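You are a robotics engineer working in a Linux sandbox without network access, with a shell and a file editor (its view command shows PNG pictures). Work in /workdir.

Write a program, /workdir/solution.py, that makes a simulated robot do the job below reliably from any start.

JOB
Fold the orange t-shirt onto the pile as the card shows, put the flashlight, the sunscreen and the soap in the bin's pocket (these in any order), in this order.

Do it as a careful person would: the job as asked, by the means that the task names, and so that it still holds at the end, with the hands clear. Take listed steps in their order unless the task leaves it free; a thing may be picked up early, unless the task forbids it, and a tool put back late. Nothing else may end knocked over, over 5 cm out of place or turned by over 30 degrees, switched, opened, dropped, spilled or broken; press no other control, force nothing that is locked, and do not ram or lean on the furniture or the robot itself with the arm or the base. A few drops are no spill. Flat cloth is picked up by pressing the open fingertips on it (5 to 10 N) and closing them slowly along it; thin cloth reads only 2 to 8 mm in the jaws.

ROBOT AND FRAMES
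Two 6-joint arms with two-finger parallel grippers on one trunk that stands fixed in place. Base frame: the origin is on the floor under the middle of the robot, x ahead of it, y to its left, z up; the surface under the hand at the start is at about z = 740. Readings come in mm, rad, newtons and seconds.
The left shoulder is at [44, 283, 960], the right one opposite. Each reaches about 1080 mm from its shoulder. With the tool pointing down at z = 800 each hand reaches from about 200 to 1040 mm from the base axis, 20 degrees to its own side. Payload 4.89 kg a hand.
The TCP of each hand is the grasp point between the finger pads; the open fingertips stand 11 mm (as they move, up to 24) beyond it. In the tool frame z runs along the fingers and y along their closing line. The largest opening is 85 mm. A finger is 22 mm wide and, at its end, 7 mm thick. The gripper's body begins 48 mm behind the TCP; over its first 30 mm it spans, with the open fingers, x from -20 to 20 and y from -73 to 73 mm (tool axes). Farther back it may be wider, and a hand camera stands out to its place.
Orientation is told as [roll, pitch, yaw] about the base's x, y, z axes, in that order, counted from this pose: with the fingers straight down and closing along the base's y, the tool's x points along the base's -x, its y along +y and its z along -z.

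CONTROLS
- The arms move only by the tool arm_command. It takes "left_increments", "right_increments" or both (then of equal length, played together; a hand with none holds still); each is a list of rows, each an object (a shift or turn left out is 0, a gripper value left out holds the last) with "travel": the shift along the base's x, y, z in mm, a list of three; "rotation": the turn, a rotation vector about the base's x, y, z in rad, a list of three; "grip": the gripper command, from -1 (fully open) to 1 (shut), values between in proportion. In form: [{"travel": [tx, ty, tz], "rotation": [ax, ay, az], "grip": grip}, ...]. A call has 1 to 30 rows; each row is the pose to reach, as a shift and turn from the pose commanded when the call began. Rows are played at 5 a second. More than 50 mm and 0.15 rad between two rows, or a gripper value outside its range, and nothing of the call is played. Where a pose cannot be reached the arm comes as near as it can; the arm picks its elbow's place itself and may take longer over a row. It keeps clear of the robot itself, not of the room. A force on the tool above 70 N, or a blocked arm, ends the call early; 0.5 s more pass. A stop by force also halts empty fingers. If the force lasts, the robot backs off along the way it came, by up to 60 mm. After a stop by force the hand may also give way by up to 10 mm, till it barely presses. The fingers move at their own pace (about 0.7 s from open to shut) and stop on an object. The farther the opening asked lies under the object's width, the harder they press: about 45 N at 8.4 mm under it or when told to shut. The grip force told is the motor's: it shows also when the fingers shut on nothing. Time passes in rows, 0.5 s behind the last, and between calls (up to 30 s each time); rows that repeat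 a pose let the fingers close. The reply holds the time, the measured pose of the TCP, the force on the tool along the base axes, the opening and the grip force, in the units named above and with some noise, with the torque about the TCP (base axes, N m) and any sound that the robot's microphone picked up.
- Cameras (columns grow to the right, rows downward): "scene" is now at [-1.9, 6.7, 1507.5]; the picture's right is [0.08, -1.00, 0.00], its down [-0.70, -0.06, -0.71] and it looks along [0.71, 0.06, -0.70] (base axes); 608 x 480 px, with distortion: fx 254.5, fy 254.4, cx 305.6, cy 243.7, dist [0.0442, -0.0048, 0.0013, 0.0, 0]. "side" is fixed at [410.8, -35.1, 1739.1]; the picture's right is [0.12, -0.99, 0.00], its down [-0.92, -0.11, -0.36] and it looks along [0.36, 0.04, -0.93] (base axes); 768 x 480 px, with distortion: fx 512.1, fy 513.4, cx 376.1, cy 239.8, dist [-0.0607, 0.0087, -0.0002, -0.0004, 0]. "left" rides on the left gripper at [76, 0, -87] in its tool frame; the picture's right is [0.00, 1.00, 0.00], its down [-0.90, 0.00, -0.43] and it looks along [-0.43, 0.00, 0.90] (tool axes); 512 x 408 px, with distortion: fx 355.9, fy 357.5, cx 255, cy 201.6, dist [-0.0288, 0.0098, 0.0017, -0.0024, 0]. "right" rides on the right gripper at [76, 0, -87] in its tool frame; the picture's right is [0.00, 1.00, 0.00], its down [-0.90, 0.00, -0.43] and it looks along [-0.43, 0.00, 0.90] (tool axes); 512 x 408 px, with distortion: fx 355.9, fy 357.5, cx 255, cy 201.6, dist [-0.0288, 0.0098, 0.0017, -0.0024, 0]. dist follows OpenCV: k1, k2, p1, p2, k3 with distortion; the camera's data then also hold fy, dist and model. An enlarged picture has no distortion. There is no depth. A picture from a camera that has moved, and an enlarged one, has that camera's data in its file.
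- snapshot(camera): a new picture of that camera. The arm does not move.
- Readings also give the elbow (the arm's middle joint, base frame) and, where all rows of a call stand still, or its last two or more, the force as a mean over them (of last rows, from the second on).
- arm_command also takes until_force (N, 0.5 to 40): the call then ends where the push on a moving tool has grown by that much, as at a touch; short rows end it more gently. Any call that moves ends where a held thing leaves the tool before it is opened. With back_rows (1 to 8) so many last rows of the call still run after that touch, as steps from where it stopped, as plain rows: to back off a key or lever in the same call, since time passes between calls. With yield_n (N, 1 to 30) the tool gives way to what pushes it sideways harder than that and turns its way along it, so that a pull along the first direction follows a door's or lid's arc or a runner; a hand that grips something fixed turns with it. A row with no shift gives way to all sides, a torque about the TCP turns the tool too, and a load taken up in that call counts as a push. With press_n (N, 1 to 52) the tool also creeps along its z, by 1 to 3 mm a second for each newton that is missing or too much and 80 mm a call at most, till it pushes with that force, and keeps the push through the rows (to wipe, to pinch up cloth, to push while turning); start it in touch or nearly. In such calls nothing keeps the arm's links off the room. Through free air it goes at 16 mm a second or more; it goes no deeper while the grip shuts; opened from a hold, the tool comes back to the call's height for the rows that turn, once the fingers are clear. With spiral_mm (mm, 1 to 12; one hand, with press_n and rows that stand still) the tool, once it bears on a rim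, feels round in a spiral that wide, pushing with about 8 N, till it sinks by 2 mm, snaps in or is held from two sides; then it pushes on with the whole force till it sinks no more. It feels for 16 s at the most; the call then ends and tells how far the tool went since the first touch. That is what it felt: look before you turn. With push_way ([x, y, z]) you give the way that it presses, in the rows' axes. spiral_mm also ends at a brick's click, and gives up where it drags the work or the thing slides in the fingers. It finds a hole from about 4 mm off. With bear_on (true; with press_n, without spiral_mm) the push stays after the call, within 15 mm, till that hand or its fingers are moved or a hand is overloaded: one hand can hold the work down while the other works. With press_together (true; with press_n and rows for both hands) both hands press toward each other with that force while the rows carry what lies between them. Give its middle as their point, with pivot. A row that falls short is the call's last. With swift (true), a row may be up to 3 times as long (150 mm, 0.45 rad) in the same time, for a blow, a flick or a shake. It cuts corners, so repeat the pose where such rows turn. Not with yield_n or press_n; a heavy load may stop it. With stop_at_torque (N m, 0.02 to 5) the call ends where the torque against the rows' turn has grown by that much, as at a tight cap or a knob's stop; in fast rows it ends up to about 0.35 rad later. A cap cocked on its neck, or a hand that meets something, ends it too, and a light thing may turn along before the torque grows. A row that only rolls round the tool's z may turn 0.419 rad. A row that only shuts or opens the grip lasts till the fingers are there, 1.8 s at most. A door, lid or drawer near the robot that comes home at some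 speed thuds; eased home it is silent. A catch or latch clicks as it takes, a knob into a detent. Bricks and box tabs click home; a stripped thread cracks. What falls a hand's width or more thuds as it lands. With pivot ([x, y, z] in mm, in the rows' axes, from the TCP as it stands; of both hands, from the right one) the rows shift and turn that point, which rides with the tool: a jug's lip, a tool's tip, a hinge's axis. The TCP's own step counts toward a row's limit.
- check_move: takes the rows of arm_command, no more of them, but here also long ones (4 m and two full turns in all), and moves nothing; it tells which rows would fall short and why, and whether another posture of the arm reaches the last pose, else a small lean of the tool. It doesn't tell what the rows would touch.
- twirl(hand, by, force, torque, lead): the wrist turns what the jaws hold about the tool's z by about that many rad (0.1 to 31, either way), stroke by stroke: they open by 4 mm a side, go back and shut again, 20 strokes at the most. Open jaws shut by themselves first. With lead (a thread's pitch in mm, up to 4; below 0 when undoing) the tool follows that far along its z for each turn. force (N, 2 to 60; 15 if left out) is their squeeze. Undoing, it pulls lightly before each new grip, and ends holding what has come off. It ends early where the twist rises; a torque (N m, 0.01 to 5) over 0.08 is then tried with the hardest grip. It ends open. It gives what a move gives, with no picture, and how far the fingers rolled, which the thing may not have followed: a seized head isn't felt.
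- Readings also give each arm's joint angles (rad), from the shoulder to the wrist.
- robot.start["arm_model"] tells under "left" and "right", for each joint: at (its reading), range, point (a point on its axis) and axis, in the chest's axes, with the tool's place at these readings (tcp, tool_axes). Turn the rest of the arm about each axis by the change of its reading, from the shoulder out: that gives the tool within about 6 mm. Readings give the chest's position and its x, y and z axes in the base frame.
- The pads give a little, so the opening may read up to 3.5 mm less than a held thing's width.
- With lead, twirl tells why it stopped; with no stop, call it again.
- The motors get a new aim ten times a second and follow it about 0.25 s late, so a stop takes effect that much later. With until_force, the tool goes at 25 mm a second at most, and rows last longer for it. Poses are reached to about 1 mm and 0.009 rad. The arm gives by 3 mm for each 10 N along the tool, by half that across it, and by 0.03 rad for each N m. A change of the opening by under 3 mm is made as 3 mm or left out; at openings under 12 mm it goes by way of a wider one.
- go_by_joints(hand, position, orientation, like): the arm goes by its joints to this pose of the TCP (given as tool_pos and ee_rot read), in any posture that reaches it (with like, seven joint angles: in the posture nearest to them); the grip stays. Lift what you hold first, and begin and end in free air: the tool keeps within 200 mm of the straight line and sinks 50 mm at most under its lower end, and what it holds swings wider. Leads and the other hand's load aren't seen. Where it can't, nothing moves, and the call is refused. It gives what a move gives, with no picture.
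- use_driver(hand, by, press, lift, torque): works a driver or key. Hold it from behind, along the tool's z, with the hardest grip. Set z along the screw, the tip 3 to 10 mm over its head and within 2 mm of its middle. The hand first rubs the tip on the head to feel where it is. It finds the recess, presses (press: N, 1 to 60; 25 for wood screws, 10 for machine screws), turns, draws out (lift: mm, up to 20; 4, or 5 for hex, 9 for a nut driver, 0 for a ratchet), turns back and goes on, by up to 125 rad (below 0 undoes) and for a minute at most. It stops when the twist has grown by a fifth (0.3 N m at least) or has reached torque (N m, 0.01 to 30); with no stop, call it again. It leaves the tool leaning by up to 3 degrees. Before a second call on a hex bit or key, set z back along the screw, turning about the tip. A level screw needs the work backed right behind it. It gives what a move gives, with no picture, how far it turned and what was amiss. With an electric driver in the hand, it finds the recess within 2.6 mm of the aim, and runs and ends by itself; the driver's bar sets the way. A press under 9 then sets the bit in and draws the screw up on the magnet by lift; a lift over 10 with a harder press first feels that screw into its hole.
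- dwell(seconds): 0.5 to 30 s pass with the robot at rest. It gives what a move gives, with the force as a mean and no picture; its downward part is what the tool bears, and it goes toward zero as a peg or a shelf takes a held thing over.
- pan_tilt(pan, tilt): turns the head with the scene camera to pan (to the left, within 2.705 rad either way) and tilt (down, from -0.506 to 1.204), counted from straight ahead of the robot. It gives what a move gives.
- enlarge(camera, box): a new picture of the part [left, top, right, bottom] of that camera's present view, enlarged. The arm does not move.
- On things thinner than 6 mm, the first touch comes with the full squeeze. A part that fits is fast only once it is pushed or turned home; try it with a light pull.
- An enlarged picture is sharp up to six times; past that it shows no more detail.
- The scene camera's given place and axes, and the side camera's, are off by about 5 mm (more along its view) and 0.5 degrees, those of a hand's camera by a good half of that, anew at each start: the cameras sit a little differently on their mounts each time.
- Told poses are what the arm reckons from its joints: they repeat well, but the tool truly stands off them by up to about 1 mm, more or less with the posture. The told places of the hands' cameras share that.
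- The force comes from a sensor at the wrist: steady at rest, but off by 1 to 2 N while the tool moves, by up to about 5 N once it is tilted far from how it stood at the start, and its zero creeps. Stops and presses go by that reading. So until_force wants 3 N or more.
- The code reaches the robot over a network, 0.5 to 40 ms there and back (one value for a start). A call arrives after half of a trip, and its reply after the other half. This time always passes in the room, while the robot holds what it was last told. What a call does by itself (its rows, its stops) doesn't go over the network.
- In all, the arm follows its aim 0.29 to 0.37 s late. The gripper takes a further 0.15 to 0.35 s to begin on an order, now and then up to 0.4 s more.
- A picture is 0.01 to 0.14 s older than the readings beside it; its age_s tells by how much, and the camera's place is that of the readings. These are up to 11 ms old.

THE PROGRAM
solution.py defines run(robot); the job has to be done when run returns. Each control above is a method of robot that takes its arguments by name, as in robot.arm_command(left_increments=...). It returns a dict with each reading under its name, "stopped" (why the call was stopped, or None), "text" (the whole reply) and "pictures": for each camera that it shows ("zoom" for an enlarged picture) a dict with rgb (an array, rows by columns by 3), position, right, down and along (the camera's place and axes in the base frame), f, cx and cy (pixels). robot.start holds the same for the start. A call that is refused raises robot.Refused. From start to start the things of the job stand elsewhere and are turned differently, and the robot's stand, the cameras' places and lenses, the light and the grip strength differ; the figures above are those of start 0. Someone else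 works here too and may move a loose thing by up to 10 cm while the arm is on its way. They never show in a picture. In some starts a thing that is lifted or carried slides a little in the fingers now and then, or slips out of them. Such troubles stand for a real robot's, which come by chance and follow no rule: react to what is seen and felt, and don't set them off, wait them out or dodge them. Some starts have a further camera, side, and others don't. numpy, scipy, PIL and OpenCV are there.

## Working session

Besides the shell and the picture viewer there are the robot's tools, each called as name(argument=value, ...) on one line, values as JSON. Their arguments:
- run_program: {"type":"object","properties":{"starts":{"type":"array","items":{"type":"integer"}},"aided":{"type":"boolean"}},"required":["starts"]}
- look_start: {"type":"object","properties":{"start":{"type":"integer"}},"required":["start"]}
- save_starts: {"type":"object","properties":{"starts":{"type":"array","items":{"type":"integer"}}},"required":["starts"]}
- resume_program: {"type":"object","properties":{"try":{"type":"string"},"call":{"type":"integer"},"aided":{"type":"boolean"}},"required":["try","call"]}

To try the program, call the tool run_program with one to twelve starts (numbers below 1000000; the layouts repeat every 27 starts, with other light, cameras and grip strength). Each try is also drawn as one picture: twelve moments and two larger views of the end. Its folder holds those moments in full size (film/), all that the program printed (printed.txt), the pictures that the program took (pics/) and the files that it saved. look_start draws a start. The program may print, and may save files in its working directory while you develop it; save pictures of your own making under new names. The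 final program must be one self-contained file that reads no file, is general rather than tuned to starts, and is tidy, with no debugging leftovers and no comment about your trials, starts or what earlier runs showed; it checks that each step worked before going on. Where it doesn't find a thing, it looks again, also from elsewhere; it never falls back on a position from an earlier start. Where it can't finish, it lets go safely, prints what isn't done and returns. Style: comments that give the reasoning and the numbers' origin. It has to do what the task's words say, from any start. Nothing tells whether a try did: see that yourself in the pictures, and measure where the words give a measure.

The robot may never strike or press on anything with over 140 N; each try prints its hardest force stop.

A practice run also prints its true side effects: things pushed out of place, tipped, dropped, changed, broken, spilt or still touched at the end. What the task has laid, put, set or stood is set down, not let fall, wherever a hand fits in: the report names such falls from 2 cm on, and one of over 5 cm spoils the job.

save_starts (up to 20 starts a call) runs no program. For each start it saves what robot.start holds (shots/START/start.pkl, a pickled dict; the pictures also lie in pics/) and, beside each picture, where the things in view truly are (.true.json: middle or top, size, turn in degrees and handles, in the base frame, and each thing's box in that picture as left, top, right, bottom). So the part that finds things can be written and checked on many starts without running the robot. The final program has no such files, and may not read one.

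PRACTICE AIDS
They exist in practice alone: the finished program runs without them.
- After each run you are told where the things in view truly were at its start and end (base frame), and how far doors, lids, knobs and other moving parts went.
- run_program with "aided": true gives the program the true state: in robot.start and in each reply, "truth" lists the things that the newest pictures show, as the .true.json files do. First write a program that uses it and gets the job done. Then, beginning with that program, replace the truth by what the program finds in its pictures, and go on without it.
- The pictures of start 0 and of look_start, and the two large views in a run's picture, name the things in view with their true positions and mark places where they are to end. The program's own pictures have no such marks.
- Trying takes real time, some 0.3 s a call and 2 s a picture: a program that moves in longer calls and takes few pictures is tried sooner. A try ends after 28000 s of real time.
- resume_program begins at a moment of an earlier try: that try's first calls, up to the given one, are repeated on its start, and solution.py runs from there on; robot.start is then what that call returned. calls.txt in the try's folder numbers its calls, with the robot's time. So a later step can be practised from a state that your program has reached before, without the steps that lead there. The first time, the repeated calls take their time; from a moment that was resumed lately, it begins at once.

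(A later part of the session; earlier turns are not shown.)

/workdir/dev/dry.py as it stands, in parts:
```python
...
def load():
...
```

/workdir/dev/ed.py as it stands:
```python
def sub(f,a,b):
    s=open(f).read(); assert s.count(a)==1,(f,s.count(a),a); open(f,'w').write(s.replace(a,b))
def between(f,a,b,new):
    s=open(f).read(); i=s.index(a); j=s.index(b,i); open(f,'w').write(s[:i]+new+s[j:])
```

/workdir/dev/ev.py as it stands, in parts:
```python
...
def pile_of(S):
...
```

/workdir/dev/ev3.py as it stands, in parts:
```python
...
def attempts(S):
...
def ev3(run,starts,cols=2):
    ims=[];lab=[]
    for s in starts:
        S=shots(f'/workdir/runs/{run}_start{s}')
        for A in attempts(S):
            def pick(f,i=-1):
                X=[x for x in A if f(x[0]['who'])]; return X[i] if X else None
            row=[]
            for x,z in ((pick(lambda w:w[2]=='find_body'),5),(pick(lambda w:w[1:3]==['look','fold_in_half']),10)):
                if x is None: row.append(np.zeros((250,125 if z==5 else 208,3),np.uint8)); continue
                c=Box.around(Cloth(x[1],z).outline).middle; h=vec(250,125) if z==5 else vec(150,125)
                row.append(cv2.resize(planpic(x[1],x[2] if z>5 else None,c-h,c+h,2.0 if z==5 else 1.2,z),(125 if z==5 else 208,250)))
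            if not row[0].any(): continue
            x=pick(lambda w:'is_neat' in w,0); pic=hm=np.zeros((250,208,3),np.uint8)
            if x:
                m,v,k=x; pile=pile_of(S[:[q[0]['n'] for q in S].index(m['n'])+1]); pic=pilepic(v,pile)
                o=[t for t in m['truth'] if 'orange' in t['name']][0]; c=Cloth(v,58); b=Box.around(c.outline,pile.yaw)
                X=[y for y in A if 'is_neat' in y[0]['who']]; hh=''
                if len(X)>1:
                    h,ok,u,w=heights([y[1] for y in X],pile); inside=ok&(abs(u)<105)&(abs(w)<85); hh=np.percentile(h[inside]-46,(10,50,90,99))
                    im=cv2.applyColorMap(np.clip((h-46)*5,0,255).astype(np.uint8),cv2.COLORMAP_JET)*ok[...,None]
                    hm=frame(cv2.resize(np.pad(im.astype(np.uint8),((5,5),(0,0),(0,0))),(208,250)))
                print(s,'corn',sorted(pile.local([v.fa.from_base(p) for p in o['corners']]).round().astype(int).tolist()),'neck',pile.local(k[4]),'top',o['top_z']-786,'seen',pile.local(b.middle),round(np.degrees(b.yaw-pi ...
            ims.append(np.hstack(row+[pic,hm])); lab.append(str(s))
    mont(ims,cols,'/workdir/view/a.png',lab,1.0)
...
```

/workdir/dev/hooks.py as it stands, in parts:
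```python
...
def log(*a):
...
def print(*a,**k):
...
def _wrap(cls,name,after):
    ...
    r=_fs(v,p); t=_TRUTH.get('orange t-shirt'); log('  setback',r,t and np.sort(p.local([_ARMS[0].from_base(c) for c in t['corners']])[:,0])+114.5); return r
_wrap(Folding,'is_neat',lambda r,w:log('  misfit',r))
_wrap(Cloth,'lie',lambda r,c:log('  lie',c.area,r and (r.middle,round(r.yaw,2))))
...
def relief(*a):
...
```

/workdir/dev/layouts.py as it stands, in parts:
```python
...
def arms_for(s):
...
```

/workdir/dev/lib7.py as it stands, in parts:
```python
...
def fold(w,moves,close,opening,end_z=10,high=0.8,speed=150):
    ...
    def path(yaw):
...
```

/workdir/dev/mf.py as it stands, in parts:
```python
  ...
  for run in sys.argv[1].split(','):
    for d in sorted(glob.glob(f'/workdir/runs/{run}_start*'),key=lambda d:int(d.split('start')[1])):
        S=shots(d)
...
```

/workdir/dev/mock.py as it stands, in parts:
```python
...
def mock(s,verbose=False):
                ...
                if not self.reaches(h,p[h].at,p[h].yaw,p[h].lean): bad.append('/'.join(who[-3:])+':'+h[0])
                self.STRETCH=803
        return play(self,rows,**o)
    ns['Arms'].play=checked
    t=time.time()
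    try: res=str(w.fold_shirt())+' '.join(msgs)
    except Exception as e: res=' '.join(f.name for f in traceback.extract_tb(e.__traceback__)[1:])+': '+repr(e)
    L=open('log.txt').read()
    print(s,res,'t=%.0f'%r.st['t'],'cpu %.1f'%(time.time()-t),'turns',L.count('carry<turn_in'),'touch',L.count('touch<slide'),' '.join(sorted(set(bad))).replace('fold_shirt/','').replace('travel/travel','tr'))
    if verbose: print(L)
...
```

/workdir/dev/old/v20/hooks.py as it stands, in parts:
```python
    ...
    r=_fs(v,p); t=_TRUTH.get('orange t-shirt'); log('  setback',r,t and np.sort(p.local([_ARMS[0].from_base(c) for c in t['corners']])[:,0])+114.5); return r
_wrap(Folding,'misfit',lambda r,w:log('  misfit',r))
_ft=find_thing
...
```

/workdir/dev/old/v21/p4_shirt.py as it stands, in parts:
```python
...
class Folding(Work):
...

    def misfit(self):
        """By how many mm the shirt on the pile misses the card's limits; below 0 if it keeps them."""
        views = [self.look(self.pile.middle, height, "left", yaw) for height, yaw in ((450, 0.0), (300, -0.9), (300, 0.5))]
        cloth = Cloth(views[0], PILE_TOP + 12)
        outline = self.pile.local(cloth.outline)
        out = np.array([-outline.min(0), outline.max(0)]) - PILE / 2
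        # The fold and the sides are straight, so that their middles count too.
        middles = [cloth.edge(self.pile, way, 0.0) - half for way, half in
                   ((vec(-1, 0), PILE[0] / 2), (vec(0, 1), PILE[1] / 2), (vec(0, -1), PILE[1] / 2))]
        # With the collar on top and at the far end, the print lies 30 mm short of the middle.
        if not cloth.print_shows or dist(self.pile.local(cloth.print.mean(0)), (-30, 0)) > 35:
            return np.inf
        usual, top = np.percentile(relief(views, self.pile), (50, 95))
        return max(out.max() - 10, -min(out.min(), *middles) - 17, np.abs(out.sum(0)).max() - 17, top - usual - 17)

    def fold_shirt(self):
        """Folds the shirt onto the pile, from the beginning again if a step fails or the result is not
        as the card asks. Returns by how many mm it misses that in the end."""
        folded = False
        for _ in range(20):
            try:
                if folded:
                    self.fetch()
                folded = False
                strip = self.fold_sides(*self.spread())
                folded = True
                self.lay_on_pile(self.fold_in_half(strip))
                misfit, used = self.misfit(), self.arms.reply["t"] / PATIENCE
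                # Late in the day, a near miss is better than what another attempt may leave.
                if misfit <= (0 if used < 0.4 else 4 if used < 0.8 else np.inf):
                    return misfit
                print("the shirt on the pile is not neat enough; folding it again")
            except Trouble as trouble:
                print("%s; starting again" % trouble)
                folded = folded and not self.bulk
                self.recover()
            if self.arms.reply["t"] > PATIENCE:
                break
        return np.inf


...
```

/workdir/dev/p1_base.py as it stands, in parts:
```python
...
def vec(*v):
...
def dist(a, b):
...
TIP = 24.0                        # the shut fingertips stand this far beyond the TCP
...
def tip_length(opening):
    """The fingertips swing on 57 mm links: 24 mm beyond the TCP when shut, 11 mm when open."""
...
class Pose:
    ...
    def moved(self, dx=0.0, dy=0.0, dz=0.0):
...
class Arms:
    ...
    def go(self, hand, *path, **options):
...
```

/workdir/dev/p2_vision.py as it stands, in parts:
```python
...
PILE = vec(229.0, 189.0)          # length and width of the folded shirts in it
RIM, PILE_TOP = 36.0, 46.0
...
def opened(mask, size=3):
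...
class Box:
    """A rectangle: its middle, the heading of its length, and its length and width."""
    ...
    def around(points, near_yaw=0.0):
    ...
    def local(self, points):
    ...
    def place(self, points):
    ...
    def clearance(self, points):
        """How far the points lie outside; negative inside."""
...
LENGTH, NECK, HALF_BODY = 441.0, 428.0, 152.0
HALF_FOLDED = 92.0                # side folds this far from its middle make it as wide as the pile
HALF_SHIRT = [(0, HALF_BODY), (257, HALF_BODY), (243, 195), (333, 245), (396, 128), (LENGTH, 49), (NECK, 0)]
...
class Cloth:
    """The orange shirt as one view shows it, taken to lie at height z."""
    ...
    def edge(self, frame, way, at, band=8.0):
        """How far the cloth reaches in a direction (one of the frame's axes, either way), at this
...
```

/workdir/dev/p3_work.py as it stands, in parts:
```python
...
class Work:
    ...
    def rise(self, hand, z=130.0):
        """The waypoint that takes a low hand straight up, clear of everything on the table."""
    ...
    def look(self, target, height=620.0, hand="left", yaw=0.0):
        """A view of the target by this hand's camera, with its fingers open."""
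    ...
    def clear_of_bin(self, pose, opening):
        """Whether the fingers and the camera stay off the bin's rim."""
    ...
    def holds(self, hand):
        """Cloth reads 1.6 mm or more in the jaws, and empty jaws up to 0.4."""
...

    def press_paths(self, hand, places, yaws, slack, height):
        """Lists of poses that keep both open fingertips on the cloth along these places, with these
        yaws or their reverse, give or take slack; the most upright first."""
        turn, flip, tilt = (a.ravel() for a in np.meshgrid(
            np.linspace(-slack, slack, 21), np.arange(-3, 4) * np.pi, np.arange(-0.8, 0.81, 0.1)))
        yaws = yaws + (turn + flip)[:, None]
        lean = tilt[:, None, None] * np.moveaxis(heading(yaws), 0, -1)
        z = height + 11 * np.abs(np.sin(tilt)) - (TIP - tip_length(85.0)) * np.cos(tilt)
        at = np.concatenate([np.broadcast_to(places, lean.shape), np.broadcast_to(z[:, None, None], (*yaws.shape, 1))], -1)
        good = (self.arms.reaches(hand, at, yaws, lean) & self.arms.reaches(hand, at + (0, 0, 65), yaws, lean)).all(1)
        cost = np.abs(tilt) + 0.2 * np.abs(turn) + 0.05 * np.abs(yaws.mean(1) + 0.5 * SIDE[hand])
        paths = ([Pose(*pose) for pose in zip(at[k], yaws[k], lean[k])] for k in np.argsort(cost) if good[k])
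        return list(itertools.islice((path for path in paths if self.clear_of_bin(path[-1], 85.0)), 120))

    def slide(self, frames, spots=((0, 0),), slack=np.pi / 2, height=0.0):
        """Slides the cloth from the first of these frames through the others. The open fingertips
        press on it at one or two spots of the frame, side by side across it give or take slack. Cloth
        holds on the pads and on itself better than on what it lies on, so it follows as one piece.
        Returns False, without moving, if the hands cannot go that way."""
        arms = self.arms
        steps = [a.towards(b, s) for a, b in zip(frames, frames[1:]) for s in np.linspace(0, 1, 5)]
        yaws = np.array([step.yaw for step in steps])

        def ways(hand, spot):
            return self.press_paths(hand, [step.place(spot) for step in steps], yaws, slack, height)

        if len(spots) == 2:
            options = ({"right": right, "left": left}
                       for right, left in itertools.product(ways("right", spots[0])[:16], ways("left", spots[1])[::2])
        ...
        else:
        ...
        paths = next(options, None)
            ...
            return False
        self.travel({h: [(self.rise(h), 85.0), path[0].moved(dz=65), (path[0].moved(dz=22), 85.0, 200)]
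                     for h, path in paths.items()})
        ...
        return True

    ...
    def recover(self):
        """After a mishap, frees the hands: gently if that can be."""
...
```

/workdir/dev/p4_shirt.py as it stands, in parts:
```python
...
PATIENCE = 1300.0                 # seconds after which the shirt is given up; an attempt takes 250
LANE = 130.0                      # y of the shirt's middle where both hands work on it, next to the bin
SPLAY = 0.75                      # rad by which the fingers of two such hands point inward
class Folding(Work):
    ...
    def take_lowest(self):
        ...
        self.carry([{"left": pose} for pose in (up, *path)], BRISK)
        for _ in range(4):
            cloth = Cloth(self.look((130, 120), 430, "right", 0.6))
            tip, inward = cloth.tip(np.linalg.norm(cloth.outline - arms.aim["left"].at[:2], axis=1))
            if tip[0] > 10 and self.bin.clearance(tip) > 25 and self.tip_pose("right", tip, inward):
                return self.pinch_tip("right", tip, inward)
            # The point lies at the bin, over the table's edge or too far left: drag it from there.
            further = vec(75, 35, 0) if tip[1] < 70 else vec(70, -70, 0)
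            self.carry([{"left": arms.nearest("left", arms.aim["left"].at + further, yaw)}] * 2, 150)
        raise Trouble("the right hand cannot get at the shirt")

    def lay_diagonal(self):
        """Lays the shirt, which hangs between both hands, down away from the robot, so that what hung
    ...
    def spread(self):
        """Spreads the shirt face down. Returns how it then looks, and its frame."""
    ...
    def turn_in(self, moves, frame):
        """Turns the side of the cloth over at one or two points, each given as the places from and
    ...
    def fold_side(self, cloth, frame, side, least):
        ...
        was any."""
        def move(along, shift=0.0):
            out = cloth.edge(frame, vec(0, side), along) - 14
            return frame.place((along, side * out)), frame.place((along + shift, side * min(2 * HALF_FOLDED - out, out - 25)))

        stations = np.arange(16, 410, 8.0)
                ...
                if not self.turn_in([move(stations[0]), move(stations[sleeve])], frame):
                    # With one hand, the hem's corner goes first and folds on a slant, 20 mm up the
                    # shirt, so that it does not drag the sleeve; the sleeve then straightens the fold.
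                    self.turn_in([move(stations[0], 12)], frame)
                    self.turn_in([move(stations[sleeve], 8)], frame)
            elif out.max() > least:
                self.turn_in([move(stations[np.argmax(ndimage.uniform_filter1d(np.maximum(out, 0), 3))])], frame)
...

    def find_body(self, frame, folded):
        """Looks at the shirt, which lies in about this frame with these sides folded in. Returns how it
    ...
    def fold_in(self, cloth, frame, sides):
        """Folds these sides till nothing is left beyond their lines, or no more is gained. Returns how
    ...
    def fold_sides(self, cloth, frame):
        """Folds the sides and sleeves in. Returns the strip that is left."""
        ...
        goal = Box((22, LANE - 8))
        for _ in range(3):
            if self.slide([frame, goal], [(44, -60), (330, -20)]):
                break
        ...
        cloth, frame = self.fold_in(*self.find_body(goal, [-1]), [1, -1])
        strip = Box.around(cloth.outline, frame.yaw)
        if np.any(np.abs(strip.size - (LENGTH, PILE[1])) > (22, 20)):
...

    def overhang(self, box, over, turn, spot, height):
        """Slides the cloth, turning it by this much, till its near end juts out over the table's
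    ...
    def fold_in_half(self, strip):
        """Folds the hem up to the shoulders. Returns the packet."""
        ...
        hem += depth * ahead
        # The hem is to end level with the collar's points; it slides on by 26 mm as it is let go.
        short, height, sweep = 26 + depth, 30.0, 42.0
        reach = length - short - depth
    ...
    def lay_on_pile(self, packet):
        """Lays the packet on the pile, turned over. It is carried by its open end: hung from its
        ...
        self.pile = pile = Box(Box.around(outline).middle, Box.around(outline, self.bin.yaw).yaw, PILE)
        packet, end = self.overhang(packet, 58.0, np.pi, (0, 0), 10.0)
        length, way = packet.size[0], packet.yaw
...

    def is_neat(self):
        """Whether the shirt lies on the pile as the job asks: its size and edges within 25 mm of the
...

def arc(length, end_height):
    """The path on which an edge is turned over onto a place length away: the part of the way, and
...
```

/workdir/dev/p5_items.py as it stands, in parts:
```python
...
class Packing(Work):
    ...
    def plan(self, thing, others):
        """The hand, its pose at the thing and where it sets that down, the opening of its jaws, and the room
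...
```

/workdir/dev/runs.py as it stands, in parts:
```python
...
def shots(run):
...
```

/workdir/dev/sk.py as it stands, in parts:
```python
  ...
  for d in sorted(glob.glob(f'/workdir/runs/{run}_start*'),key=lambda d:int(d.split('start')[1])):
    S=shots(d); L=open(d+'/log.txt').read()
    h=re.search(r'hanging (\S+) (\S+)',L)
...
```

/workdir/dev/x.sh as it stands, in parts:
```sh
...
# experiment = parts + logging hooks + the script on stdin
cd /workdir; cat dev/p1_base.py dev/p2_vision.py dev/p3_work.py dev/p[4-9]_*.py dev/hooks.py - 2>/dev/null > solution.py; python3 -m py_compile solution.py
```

View /workdir/view/a.png

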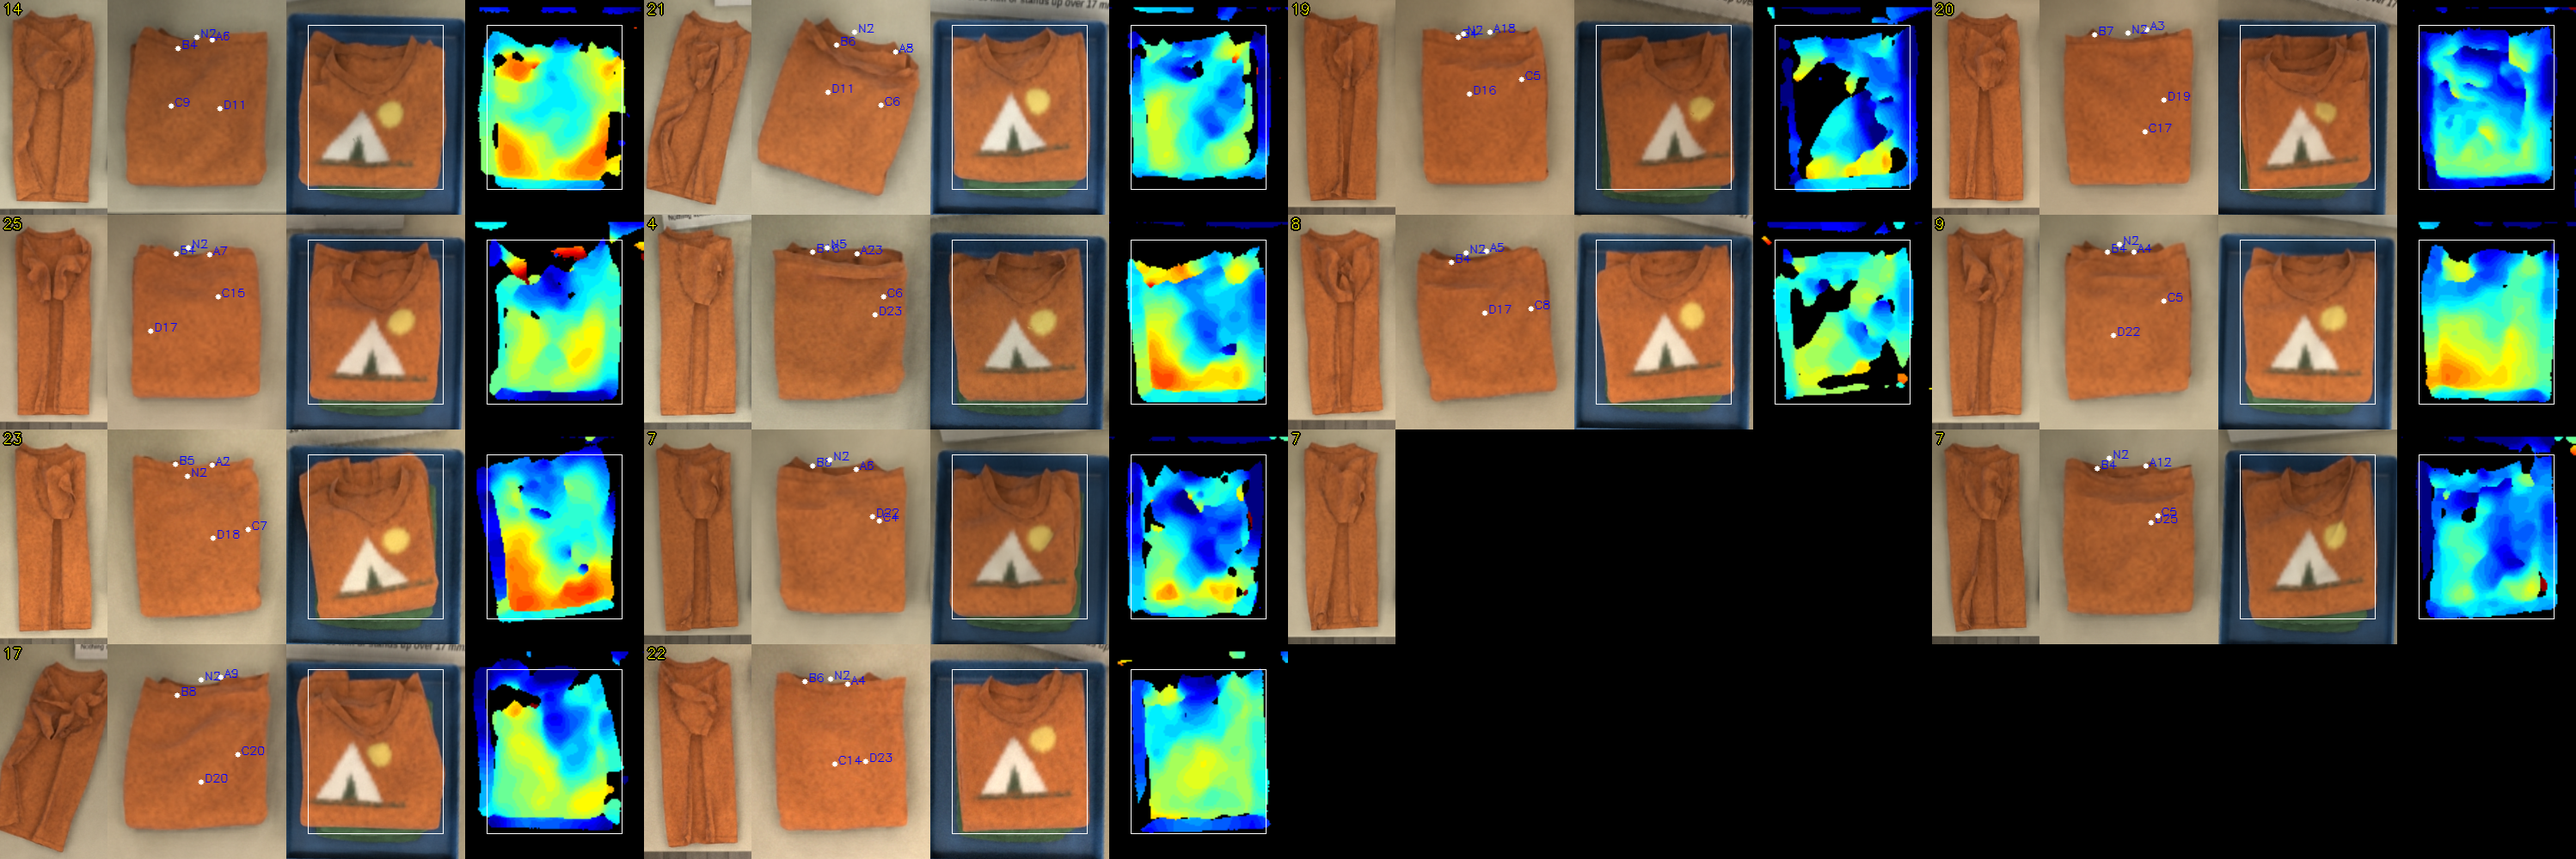

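```bash
cd /workdir/dev; cat > sw.py <<'EOF'
"strip widths"
from ev3 import *
import glob,re
for run in sys.argv[1].split(','):
  for d in sorted(glob.glob(f'/workdir/runs/{run}_start*'),key=lambda d:int(d.split('start')[1])):
    S=shots(d); L=open(d+'/log.txt').read().split('\n')
    for A in attempts(S):
        X=[x for x in A if x[0]['who'][2]=='find_body']
        if not X: continue
        c=Cloth(X[-1][1],5); b=Box.around(c.outline)
        w=[(c.edge(b,vec(0,1),a-220),c.edge(b,vec(0,-1),a-220)) for a in (15,80,150,220,290,360)]
        lo,hi=A[0][0]['n'],X[-1][0]['n']
        T=[('L' if ' L[' in l else '')+('R' if ' R[' in l else '') for l in L if 'carry<turn_in' in l and lo<int(l[1:l.index(']')])<hi]
        P=[x for x in A if x[0]['who'][1:3]==['look','fold_in_half']]
        ps=Box.around(Cloth(P[-1][1],10).outline).size if P else None
        print(d.split('/')[-1].ljust(12),b.size,'w',[int(sum(x)) for x in w],' '.join(T),'packet',ps)
EOF
python3 sw.py 022,025; python3 - <<'EOF'
import json
m=[json.loads(l) for l in open('/workdir/runs/025_start25/meta.jsonl')]
x=[q for q in m if 'is_neat' in q['who']][0]
for t in x['truth']: 
    if 'shirt' in t['name'] or 'pile' in t['name']: print(t)
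EOF
```

```text
025_start4   [434. 177.] w [172, 176, 174, 170, 170, 174] LR LR packet [218. 184.]
025_start7   [436. 171.] w [168, 169, 168, 168, 166, 166] LR LR packet [215. 182.]
025_start7   [434. 168.] w [154, 162, 166, 164, 160, 164] LR LR packet None
025_start7   [434. 173.] w [164, 170, 168, 168, 168, 170] LR LR packet [216. 182.]
025_start8   [430. 183.] w [162, 165, 164, 170, 172, 178] LR LR packet [210. 187.]
025_start9   [436. 178.] w [158, 166, 166, 168, 170, 176] LR LR packet [216. 176.]
025_start14  [442. 190.] w [168, 178, 182, 186, 186, 190] LR L L packet [220. 197.]
025_start17  [431. 201.] w [171, 181, 199, 192, 188, 179] LR L L packet [216. 204.]
025_start19  [434. 174.] w [150, 160, 164, 166, 168, 174] LR LR packet [215. 176.]
025_start20  [437. 171.] w [170, 170, 166, 166, 164, 166] LR LR packet [216. 180.]
025_start21  [430. 181.] w [166, 177, 178, 176, 176, 173] LR L L packet [217. 192.]
025_start22  [442. 171.] w [160, 168, 168, 166, 168, 170] LR LR packet [219. 185.]
025_start23  [437. 170.] w [166, 168, 166, 162, 160, 162] LR LR packet [223. 177.]
025_start25  [434. 176.] w [164, 166, 170, 172, 168, 174] LR LR packet [213. 181.]
{'name': 'orange t-shirt', 'centre': [850.0, -11.0, 801.0], 'corners': [[966.0, -91.0, 803.0], [981.0, 65.0, 792.0], [767.0, 84.0, 804.0], [757.0, -88.0, 796.0]], 'top_z': 826.0, 'own_corners': [[964.0, -1.0, 796.0], [942.0, -43.0, 802.0], [836.0, -87.0, 806.0], [872.0, 8.0, 808.0]], 'lies_open': 0.27, 'neck': [946.0, -28.0, 800.0]}
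{'name': 'folded green t-shirt', 'centre': [861.0, -12.0, 775.0], 'size': [189.0, 229.0, 21.0], 'yaw': -94.0, 'tilt': 0, 'foot_top_z': [765.0, 786.0]}
{'name': 'folded green t-shirt', 'centre': [859.0, -13.0, 754.0], 'size': [189.0, 229.0, 21.0], 'yaw': -97.0, 'tilt': 0, 'foot_top_z': [742.0, 766.0]}
```

```bash
cd /workdir/dev; python3 - <<'EOF'
from ed import *
sub('p2_vision.py',"HALF_FOLDED = 92.0 ","HALF_FOLDED = 93.5 ")
# narrow fingers for a two-handed slide
sub('p3_work.py','''    def press_paths(self, hand, places, yaws, slack, height):''','''    def press_paths(self, hand, places, yaws, slack, height, opening):''')
sub('p3_work.py','''(TIP - tip_length(85.0)) * np.cos(tilt)''','''(TIP - tip_length(opening)) * np.cos(tilt)''')
sub('p3_work.py','''self.clear_of_bin(path[-1], 85.0)''','''self.clear_of_bin(path[-1], opening)''')
sub('p3_work.py','''        yaws = np.array([step.yaw for step in steps])

        def ways(hand, spot):
            return self.press_paths(hand, [step.place(spot) for step in steps], yaws, slack, height)
''','''        yaws = np.array([step.yaw for step in steps])
        # One hand steers the cloth by its spread fingers. Two need not, and so stay off the bare table.
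        opening = 85.0 if len(spots) == 1 else 40.0

        def ways(hand, spot):
            return self.press_paths(hand, [step.place(spot) for step in steps], yaws, slack, height, opening)
''')
sub('p3_work.py','''[(self.rise(h), 85.0), path[0].moved(dz=65), (path[0].moved(dz=22), 85.0, 200)]''','''[(self.rise(h), opening), path[0].moved(dz=65), (path[0].moved(dz=22), opening, 200)]''')
between('p4_shirt.py','''        for _ in range(3):
            if self.slide([frame, goal], [(44''','''        strip = Box.around(cloth.outline, frame.yaw)''','''        for _ in range(4):
            to = goal
            if not self.slide([frame, goal], [(44, -55), (330, -20)]):
                # The right hand does not reach the hem, so the left one swings that nearer, round the collar.
                to = Box(frame.middle - (0, 70), frame.yaw + 70 / NECK)
                self.slide([frame, to], [(60, -40)])
            cloth, frame = self.find_body(to, [-1])
            if dist(frame.middle, goal.middle) < 30 and abs(frame.yaw) < 0.1:
                break
        cloth, frame = self.fold_in(cloth, frame, [1, -1])
''')
sub('p4_shirt.py','''        def move(along, shift=0.0):
            out = cloth.edge(frame, vec(0, side), along) - 14
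            return frame.place((along, side * out)), frame.place((along + shift, side * min(2 * HALF_FOLDED - out, out - 25)))
''','''        def move(along, shift=0.0, more=0.0):
            out = cloth.edge(frame, vec(0, side), along) - 14
            end = min(2 * HALF_FOLDED - out - more, out - 25)
            return frame.place((along, side * out)), frame.place((along + shift, side * end))
''')
sub('p4_shirt.py','''                    # With one hand, the hem's corner goes first and folds on a slant, 20 mm up the
                    # shirt, so that it does not drag the sleeve; the sleeve then straightens the fold.
                    self.turn_in([move(stations[0], 12)], frame)
                    self.turn_in([move(stations[sleeve], 8)], frame)
''','''                    # With one hand, the hem's corner goes first and folds on a slant, so that it does
                    # not drag the sleeve. The sleeve then straightens the fold, which stays slacker
                    # than with two hands and so is taken farther.
                    self.turn_in([move(stations[0], 12, 6)], frame)
                    self.turn_in([move(stations[sleeve], 8, 20)], frame)
''')
sub('p4_shirt.py','''        # The hem is to end level with the collar's points; it slides on by 26 mm as it is let go.
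        short, height, sweep = 26 + depth, 30.0, 42.0''','''        # To give the pile's length, the hem is to end 7 mm short of the collar's points. It slides on
        # by 26 mm as it is let go.
        short, height, sweep = 33 + depth, 30.0, 42.0''')
EOF
grep -n "def look" -A7 p3_work.py; python3 - <<'EOF'
import sys
sys.path.insert(0,'/workdir/dev')
import layouts
for s in range(27):
    A,b,T=layouts.arms_for(s); print(s,A.foot['left'][:2].round(),A.foot['right'][:2].round(),round(A.wall),end=' | ')
EOF
```

```text
87:    def look(self, target, height=620.0, hand="left", yaw=0.0):
88-        """A view of the target by this hand's camera, with its fingers open."""
89-        pose = self.view_pose(hand, vec(*target), height, yaw)
90-        if dist(self.arms.aim[hand].at, pose.at) > 5:
91-            self.travel({hand: [(self.rise(hand), 85.0), pose, pose]})
92-        return self.arms.picture(hand)
93-
94-    def clear_of_bin(self, pose, opening):
0 [-518.  234.] [-518. -606.] 644 | 1 [-572.  400.] [-572. -440.] 662 | 2 [-560.  313.] [-560. -527.] 620 | 3 [-548.  304.] [-548. -536.] 631 | 4 [-511.  396.] [-511. -444.] 721 | 5 [-526.  415.] [-526. -425.] 732 | 6 [-562.  382.] [-562. -458.] 753 | 7 [-564.  230.] [-564. -610.] 589 | 8 [-513.  217.] [-513. -623.] 627 | 9 [-531.  255.] [-531. -585.] 666 | 10 [-823.  315.] [-229. -279.] 748 | 11 [-516.  282.] [-516. -558.] 700 | 12 [-565.  252.] [-565. -588.] 673 | 13 [-520.  198.] [-520. -642.] 662 | 14 [-518.  140.] [-518. -700.] 669 | 15 [-512.  299.] [-512. -541.] 608 | 16 [-519.  267.] [-519. -573.] 687 | 17 [-513.  197.] [-513. -643.] 620 | 18 [-519.  245.] [-519. -595.] 668 | 19 [-559.  275.] [-559. -565.] 632 | 20 [-506.  342.] [-506. -498.] 654 | 21 [-504.  180.] [-504. -660.] 647 | 22 [-521.  199.] [-521. -641.]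 604 | 23 [-526.  359.] [-526. -481.] 669 | 24 [-524.  191.] [-524. -649.] 650 | 25 [-521.  272.] [-521. -568.] 683 | 26 [-583.  329.] [-583. -511.] 580 | 
```

```bash
cd /workdir/dev; cat > mg.py <<'EOF'
"median-based measures of the ends"
from ev3 import *
import glob
rows=[]
for run in sys.argv[1].split(','):
    for d in sorted(glob.glob(f'/workdir/runs/{run}_start*'),key=lambda d:int(d.split('start')[1])):
        S=shots(d)
        for A in attempts(S):
            X=[y for y in A if 'is_neat' in y[0]['who'] or 'misfit' in y[0]['who']]
            if not X: continue
            pile=pile_of(S[:[q[0]['n'] for q in S].index(X[0][0]['n'])+1])
            c=Cloth(X[0][1],58); b=Box.around(c.outline,pile.yaw)
            E=[np.array([c.edge(b,w,a,2.5) for a in np.arange(-r,r+1,4)]) for w,r in((vec(-1,0),80),(vec(1,0),80),(vec(0,1),95),(vec(0,-1),95))]
            med=[np.median(e) for e in E]; st=[e.max()-m for e,m in zip(E,med)]
            o=[t for t in X[0][0]['truth'] if 'orange' in t['name']]
            top=o[0]['top_z']-786 if o else 0
            mid=pile.local(b.place(((med[1]-med[0])/2,(med[2]-med[3])/2)))
            r=[*b.size,med[0]+med[1],med[2]+med[3],*st,100*c.area/np.prod(b.size),*mid,np.degrees(b.yaw-pile.yaw),top]; rows.append(r)
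            print(d.split('/')[-1].ljust(12),'box %.0f %.0f med %.0f %.0f stick n%3.0f f%3.0f l%3.0f r%3.0f fill %.0f mid %3.0f %3.0f yaw %4.1f top %.0f'%tuple(r))
print(np.median(rows,0).round(1)); print(np.std(rows,0).round(1))
EOF
python3 mg.py 022,025; ls /workdir/runs | grep -c 022
```

```text
022_start40  box 221 199 med 210 189 stick n  2 f  9 l  2 r  8 fill 91 mid  -3   7 yaw  3.7 top 36
022_start42  box 211 185 med 203 181 stick n  1 f  7 l  2 r  2 fill 94 mid  -9   1 yaw  4.1 top 35
022_start43  box 221 185 med 213 182 stick n  2 f  6 l  1 r  2 fill 95 mid  -8   4 yaw  0.0 top 35
022_start45  box 210 192 med 200 188 stick n  1 f 10 l  3 r  2 fill 94 mid -24   0 yaw  4.2 top 36
022_start47  box 216 200 med 201 192 stick n  1 f 14 l  8 r  1 fill 90 mid -10  -2 yaw  4.3 top 38
022_start49  box 218 186 med 205 177 stick n  1 f 12 l  5 r  4 fill 91 mid -13  -4 yaw  5.8 top 42
022_start51  box 215 183 med 205 177 stick n  1 f  8 l  3 r  2 fill 95 mid  -5   3 yaw -0.3 top 35
022_start52  box 228 196 med 214 188 stick n  2 f 12 l  4 r  4 fill 91 mid -15   3 yaw  3.9 top 43
022_start53  box 219 190 med 209 185 stick n  3 f  7 l  4 r  1 fill 95 mid  -8   4 yaw  2.7 top 40
025_start4   box 209 186 med 205 181 stick n  2 f  3 l  4 r  2 fill 95 mid  -6   1 yaw  1.8 top 44
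025_start7   box 207 181 med 199 176 stick n  2 f  6 l  2 r  3 fill 94 mid -10   7 yaw -1.7 top 40
025_start7   box 219 183 med 202 179 stick n  2 f 16 l  1 r  2 fill 93 mid  -7  -4 yaw  3.7 top 44
025_start8   box 211 193 med 205 183 stick n  3 f  3 l  6 r  4 fill 92 mid  -3  -5 yaw  2.9 top 35
025_start9   box 212 186 med 202 179 stick n  2 f  7 l  6 r  1 fill 93 mid  -6  -3 yaw -2.4 top 41
025_start14  box 214 206 med 200 198 stick n  1 f 13 l  4 r  4 fill 91 mid -10   5 yaw -2.0 top 40
025_start17  box 218 207 med 208 192 stick n  1 f  9 l  8 r  7 fill 89 mid  -1   7 yaw -1.9 top 35
025_start19  box 216 180 med 211 177 stick n  2 f  3 l  2 r  2 fill 95 mid  -7  -6 yaw  2.9 top 43
025_start20  box 217 184 med 208 179 stick n  4 f  4 l  3 r  3 fill 94 mid  -5   3 yaw  2.1 top 41
025_start21  box 212 191 med 201 188 stick n  2 f  9 l  1 r  2 fill 93 mid  -2  -2 yaw  1.7 top 38
025_start22  box 221 183 med 205 180 stick n  2 f 14 l  1 r  2 fill 93 mid  -5  -3 yaw  3.1 top 35
025_start23  box 220 180 med 214 172 stick n  0 f  6 l  6 r  2 fill 94 mid   1   6 yaw  7.0 top 40
025_start25  box 220 183 med 209 180 stick n  2 f  9 l  2 r  2 fill 94 mid  -4   1 yaw  0.1 top 40
[216. 186. 205. 181.   2.   8.   3.   2.  94.  -7.   1.   3.  40.]
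[5. 8. 5. 6. 1. 4. 2. 2. 2. 5. 4. 3. 3.]
12
```

```bash
cd /workdir; ls view | head -30; ls runs | head -20; ls runs/001*/pics 2>/dev/null | head -20
```

```text
a.png
b.png
card.png
o.png
side0.png
side10.png
side20.png
003_start0
004_start0
004_start27
004_start54
004_start81
005_start0
005_start1
005_start13
005_start14
005_start17
005_start2
005_start3
005_start4
005_start5
005_start7
005_start8
005_start9
006_start0
007_start1
008_start0
```

View /workdir/view/card.png

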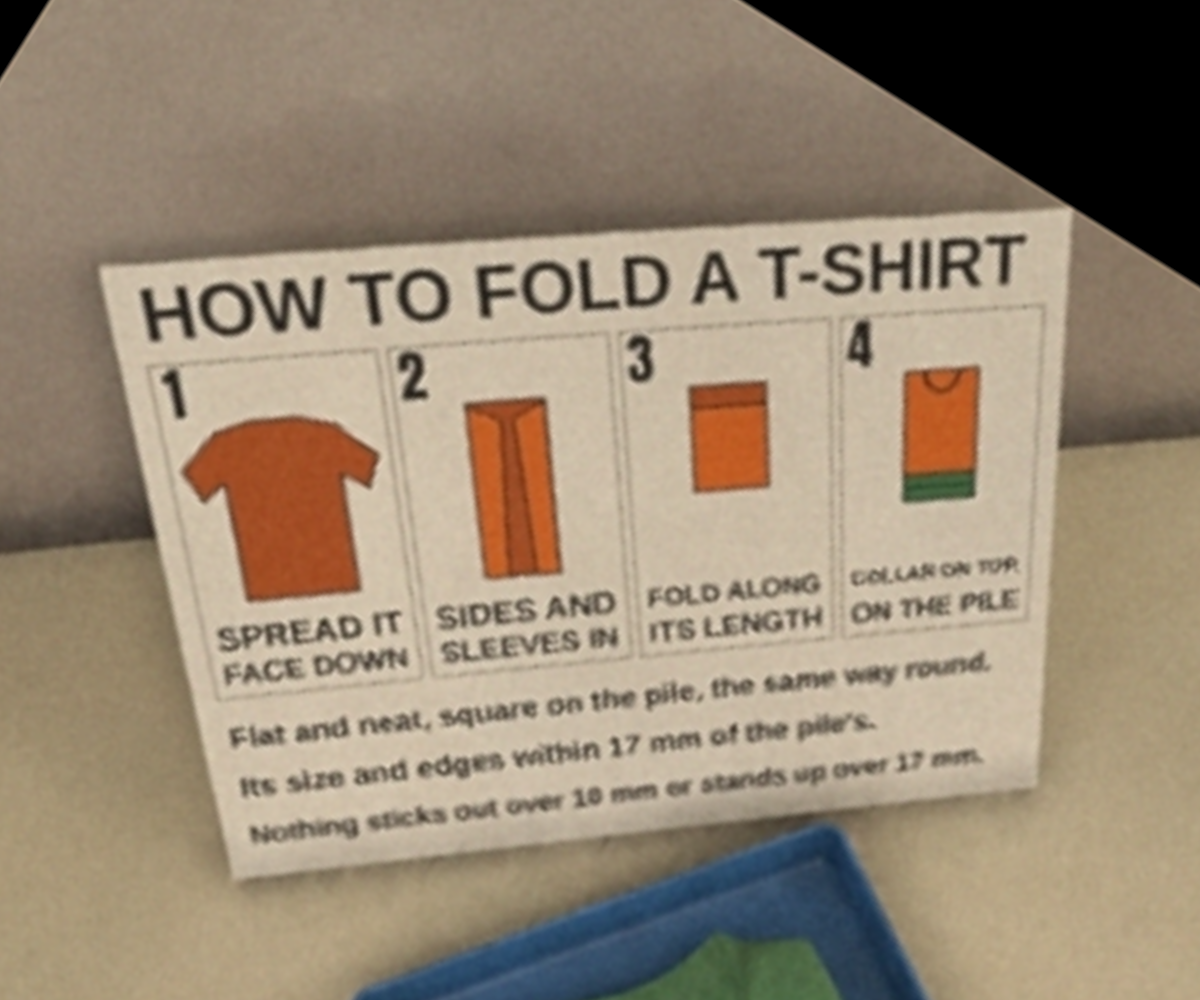

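```bash
cd /workdir/dev; python3 - <<'EOF'
from ed import *
sub('p4_shirt.py','''        # To give the pile's length, the hem is to end 7 mm short of the collar's points. It slides on
        # by 26 mm as it is let go.
        short, height, sweep = 33 + depth, 30.0, 42.0''','''        # To give the pile's length, the hem is to end 17 mm short of the collar's points, as on the
        # card. It slides on by 20 mm as it is let go.
        short, height, sweep = 37 + depth, 30.0, 42.0''')
sub('p4_shirt.py','self.overhang(packet, 58.0,','self.overhang(packet, 61.0,')
between('p4_shirt.py','    def is_neat(self):','def arc(length','''    def misfit(self):
        """The worst of the measures by which the card judges the shirt on the pile, in mm: how far its
        size and edges are off, how far anything stands up, and 1.7 times how far anything sticks out."""
        pile = self.pile
        views = [self.look(pile.middle, height, "left", yaw) for height, yaw in ((450, 0.0), (300, -0.9), (300, 0.5))]
        cloth = Cloth(views[0], PILE_TOP + 12)
        # With the collar on top and at the far end, the print lies 35 mm short of the middle.
        if not cloth.print_shows or dist(pile.local(cloth.print.mean(0)), (-35, 0)) > 35:
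            return np.inf
        outline = pile.local(cloth.outline)
        out = np.array([-outline.min(0), outline.max(0)]) - PILE / 2
        # The fold and the sides are straight, so they have to follow the pile's edges all along.
        short = [PILE[0] / 2 - cloth.edge(pile, vec(-1, 0), across) for across in (-55, 0, 55)]
        short += [PILE[1] / 2 - cloth.edge(pile, vec(0, side), along) for side in (1, -1) for along in (-75, 0, 55)]
        usual, top = np.percentile(relief(views, pile), (50, 95))
        # What is narrower than 50 mm and reaches beyond the rest sticks out. The collar's points lie
        # higher than the shoulders, and so seem 7 mm farther out than they are.
        rest = Box.around(cloth.plan.outline(opened(cloth.mask, 25)), pile.yaw)
        beyond = rest.clearance(cloth.outline) - 7 * (rest.local(cloth.outline)[:, 0] > rest.size[0] / 2)
        return max(*np.abs(out).ravel(), *np.abs(out.sum(0)), *short, top - usual, 1.7 * beyond.max())

    def fold_shirt(self):
        """Folds the shirt onto the pile, from the beginning again if a step fails or the result is not
        neat. Returns whether it is neat in the end."""
        for _ in range(10):
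            try:
                strip = self.fold_sides(*self.spread())
                self.lay_on_pile(self.fold_in_half(strip))
                misfit, spent = self.misfit(), self.arms.reply["t"] / PATIENCE
                # The aim is the card's 17 mm. As time runs out, the 25 mm that count as neat will do, and
                # in the end a near miss is better than what another attempt may leave.
                if misfit <= np.interp(spent, (0.4, 0.7), (CARD, NEAT)) or spent > 0.85:
                    return misfit <= NEAT
                print("the shirt is %.0f mm off the pile's shape; folding it again" % misfit)
            except Trouble as trouble:
                print(trouble)
                if any(self.holds(hand) for hand in self.bulk):
                    self.state = "heap"
                self.recover()
            if self.arms.reply["t"] > PATIENCE:
                break
        return False


''')
sub('p4_shirt.py','''LANE = 130.0 ''','''CARD, NEAT = 17.0, 25.0           # mm by which it may be off the pile's shape: by the card, and at most
LANE = 130.0 ''')
sub('hooks.py',"_wrap(Folding,'is_neat'","_wrap(Folding,'misfit'")
s=open('mock.py').read().replace("'is_neat'","'misfit'"); open('mock.py','w').write(s)
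s=open('ev3.py').read().replace("'is_neat' in w,0)","'is_neat' in w or 'misfit' in w,0)").replace("if 'is_neat' in y[0]['who']]","if 'is_neat' in y[0]['who'] or 'misfit' in y[0]['who']]"); open('ev3.py','w').write(s)
EOF
cat > mh.py <<'EOF'
"the program's own misfit on recorded ends"
from ev3 import *
import glob
from dry import load
ns=load()
for run in sys.argv[1].split(','):
    for d in sorted(glob.glob(f'/workdir/runs/{run}_start*'),key=lambda d:int(d.split('start')[1])):
        S=shots(d)
        for A in attempts(S):
            X=[y for y in A if 'is_neat' in y[0]['who'] or 'misfit' in y[0]['who']]
            if len(X)<3: continue
            class W: pass
            w=W(); w.pile=pile_of(S[:[q[0]['n'] for q in S].index(X[0][0]['n'])+1]); it=iter(X); w.look=lambda *a:next(it)[1]
            got=[]; ns['max']=lambda *a,**k:(got.append(a),max(*a,**k))[1]
            r=ns['Folding'].misfit(w); print(d.split('/')[-1].ljust(12),round(r,1),np.round(got[-1]).astype(int) if r<999 else '')
EOF
python3 mh.py 022,025; python3 mock.py 2>&1 | cut -c1-200
```

```text
0 fold_shirt g is_neat init: TypeError("unsupported operand type(s) for -: 'NoneType' and 'float'") t=154 cpu 2.0 turns 2 touch 5 lay_on_pile/bite:l
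1 fold_shirt g is_neat init: TypeError("unsupported operand type(s) for -: 'NoneType' and 'float'") t=151 cpu 1.9 turns 2 touch 5 
2 fold_shirt g is_neat init: TypeError("unsupported operand type(s) for -: 'NoneType' and 'float'") t=153 cpu 2.0 turns 2 touch 5 
3 fold_shirt g is_neat init: TypeError("unsupported operand type(s) for -: 'NoneType' and 'float'") t=153 cpu 2.1 turns 2 touch 5 
4 fold_shirt g is_neat init: TypeError("unsupported operand type(s) for -: 'NoneType' and 'float'") t=153 cpu 1.8 turns 2 touch 5 
5 fold_shirt g is_neat init: TypeError("unsupported operand type(s) for -: 'NoneType' and 'float'") t=153 cpu 1.9 turns 2 touch 5 
6 fold_shirt g is_neat init: TypeError("unsupported operand type(s) for -: 'NoneType' and 'float'") t=151 cpu 2.0 turns 2 touch 5 
7 fold_shirt g is_neat init: TypeError("unsupported operand type(s) for -: 'NoneType' and 'float'") t=159 cpu 2.0 turns 3 touch 5 
8 fold_shirt g is_neat init: TypeError("unsupported operand type(s) for -: 'NoneType' and 'float'") t=163 cpu 2.1 turns 2 touch 6 lay_on_pile/bite:l turn_in/pinch/touch:r
9 fold_shirt g is_neat init: TypeError("unsupported operand type(s) for -: 'NoneType' and 'float'") t=155 cpu 2.0 turns 2 touch 5 fold_in_half/bite:l
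10 False(Trouble('the hem is not to be found'),) t=102 cpu 0.8 turns 0 touch 0 ROOM spread/take_hem/take_lowest-10.0 ROOM spread/take_hem/take_lowest-20.0 ROOM spread/take_hem/take_lowest-30.0 spread/
11 fold_shirt g is_neat init: TypeError("unsupported operand type(s) for -: 'NoneType' and 'float'") t=154 cpu 2.1 turns 2 touch 5 
12 fold_shirt g is_neat init: TypeError("unsupported operand type(s) for -: 'NoneType' and 'float'") t=154 cpu 1.9 turns 2 touch 5 
13 fold_shirt g is_neat init: TypeError("unsupported operand type(s) for -: 'NoneType' and 'float'") t=160 cpu 1.9 turns 3 touch 5 fold_in_half/bite:l fold_in_half:l lay_on_pile/bite:l
14 fold_shirt g is_neat init: TypeError("unsupported operand type(s) for -: 'NoneType' and 'float'") t=166 cpu 1.9 turns 3 touch 6 NOSLIDE[ 22. 122.] fold_in_half:l
15 fold_shirt g is_neat init: TypeError("unsupported operand type(s) for -: 'NoneType' and 'float'") t=154 cpu 2.1 turns 2 touch 5 
16 fold_shirt g is_neat init: TypeError("unsupported operand type(s) for -: 'NoneType' and 'float'") t=155 cpu 2.1 turns 2 touch 5 
17 fold_shirt g is_neat init: TypeError("unsupported operand type(s) for -: 'NoneType' and 'float'") t=160 cpu 1.9 turns 3 touch 5 fold_in_half/bite:l fold_in_half:l lay_on_pile/bite:l
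18 fold_shirt g is_neat init: TypeError("unsupported operand type(s) for -: 'NoneType' and 'float'") t=154 cpu 2.1 turns 2 touch 5 
19 fold_shirt g is_neat init: TypeError("unsupported operand type(s) for -: 'NoneType' and 'float'") t=154 cpu 2.1 turns 2 touch 5 
20 fold_shirt g is_neat init: TypeError("unsupported operand type(s) for -: 'NoneType' and 'float'") t=160 cpu 2.0 turns 2 touch 6 
21 fold_shirt g is_neat init: TypeError("unsupported operand type(s) for -: 'NoneType' and 'float'") t=160 cpu 2.1 turns 3 touch 5 fold_in_half:l
22 fold_shirt g is_neat init: TypeError("unsupported operand type(s) for -: 'NoneType' and 'float'") t=167 cpu 2.3 turns 3 touch 6 fold_in_half/bite:l fold_in_half:l turn_in/pinch/touch:r
23 fold_shirt g is_neat init: TypeError("unsupported operand type(s) for -: 'NoneType' and 'float'") t=152 cpu 1.9 turns 2 touch 5 
24 fold_shirt g is_neat init: TypeError("unsupported operand type(s) for -: 'NoneType' and 'float'") t=159 cpu 2.1 turns 3 touch 5 fold_in_half:l
25 fold_shirt g is_neat init: TypeError("unsupported operand type(s) for -: 'NoneType' and 'float'") t=154 cpu 2.3 turns 2 touch 5 
26 fold_shirt g is_neat init: TypeError("unsupported operand type(s) for -: 'NoneType' and 'float'") t=152 cpu 2.1 turns 2 touch 5 spread/take_hem/lay_diagonal:l take_hem/lay_diagonal/let_go:lTraceback (most recent call last):
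  File "/workdir/dev/mh.py", line 15, in <module>
    r=ns['Folding'].misfit(w); print(d.split('/')[-1].ljust(12),round(r,1),np.round(got[-1]).astype(int) if r<999 else '')
      ^^^^^^^^^^^^^^^^^^^^
AttributeError: type object 'Folding' has no attribute 'misfit'
```

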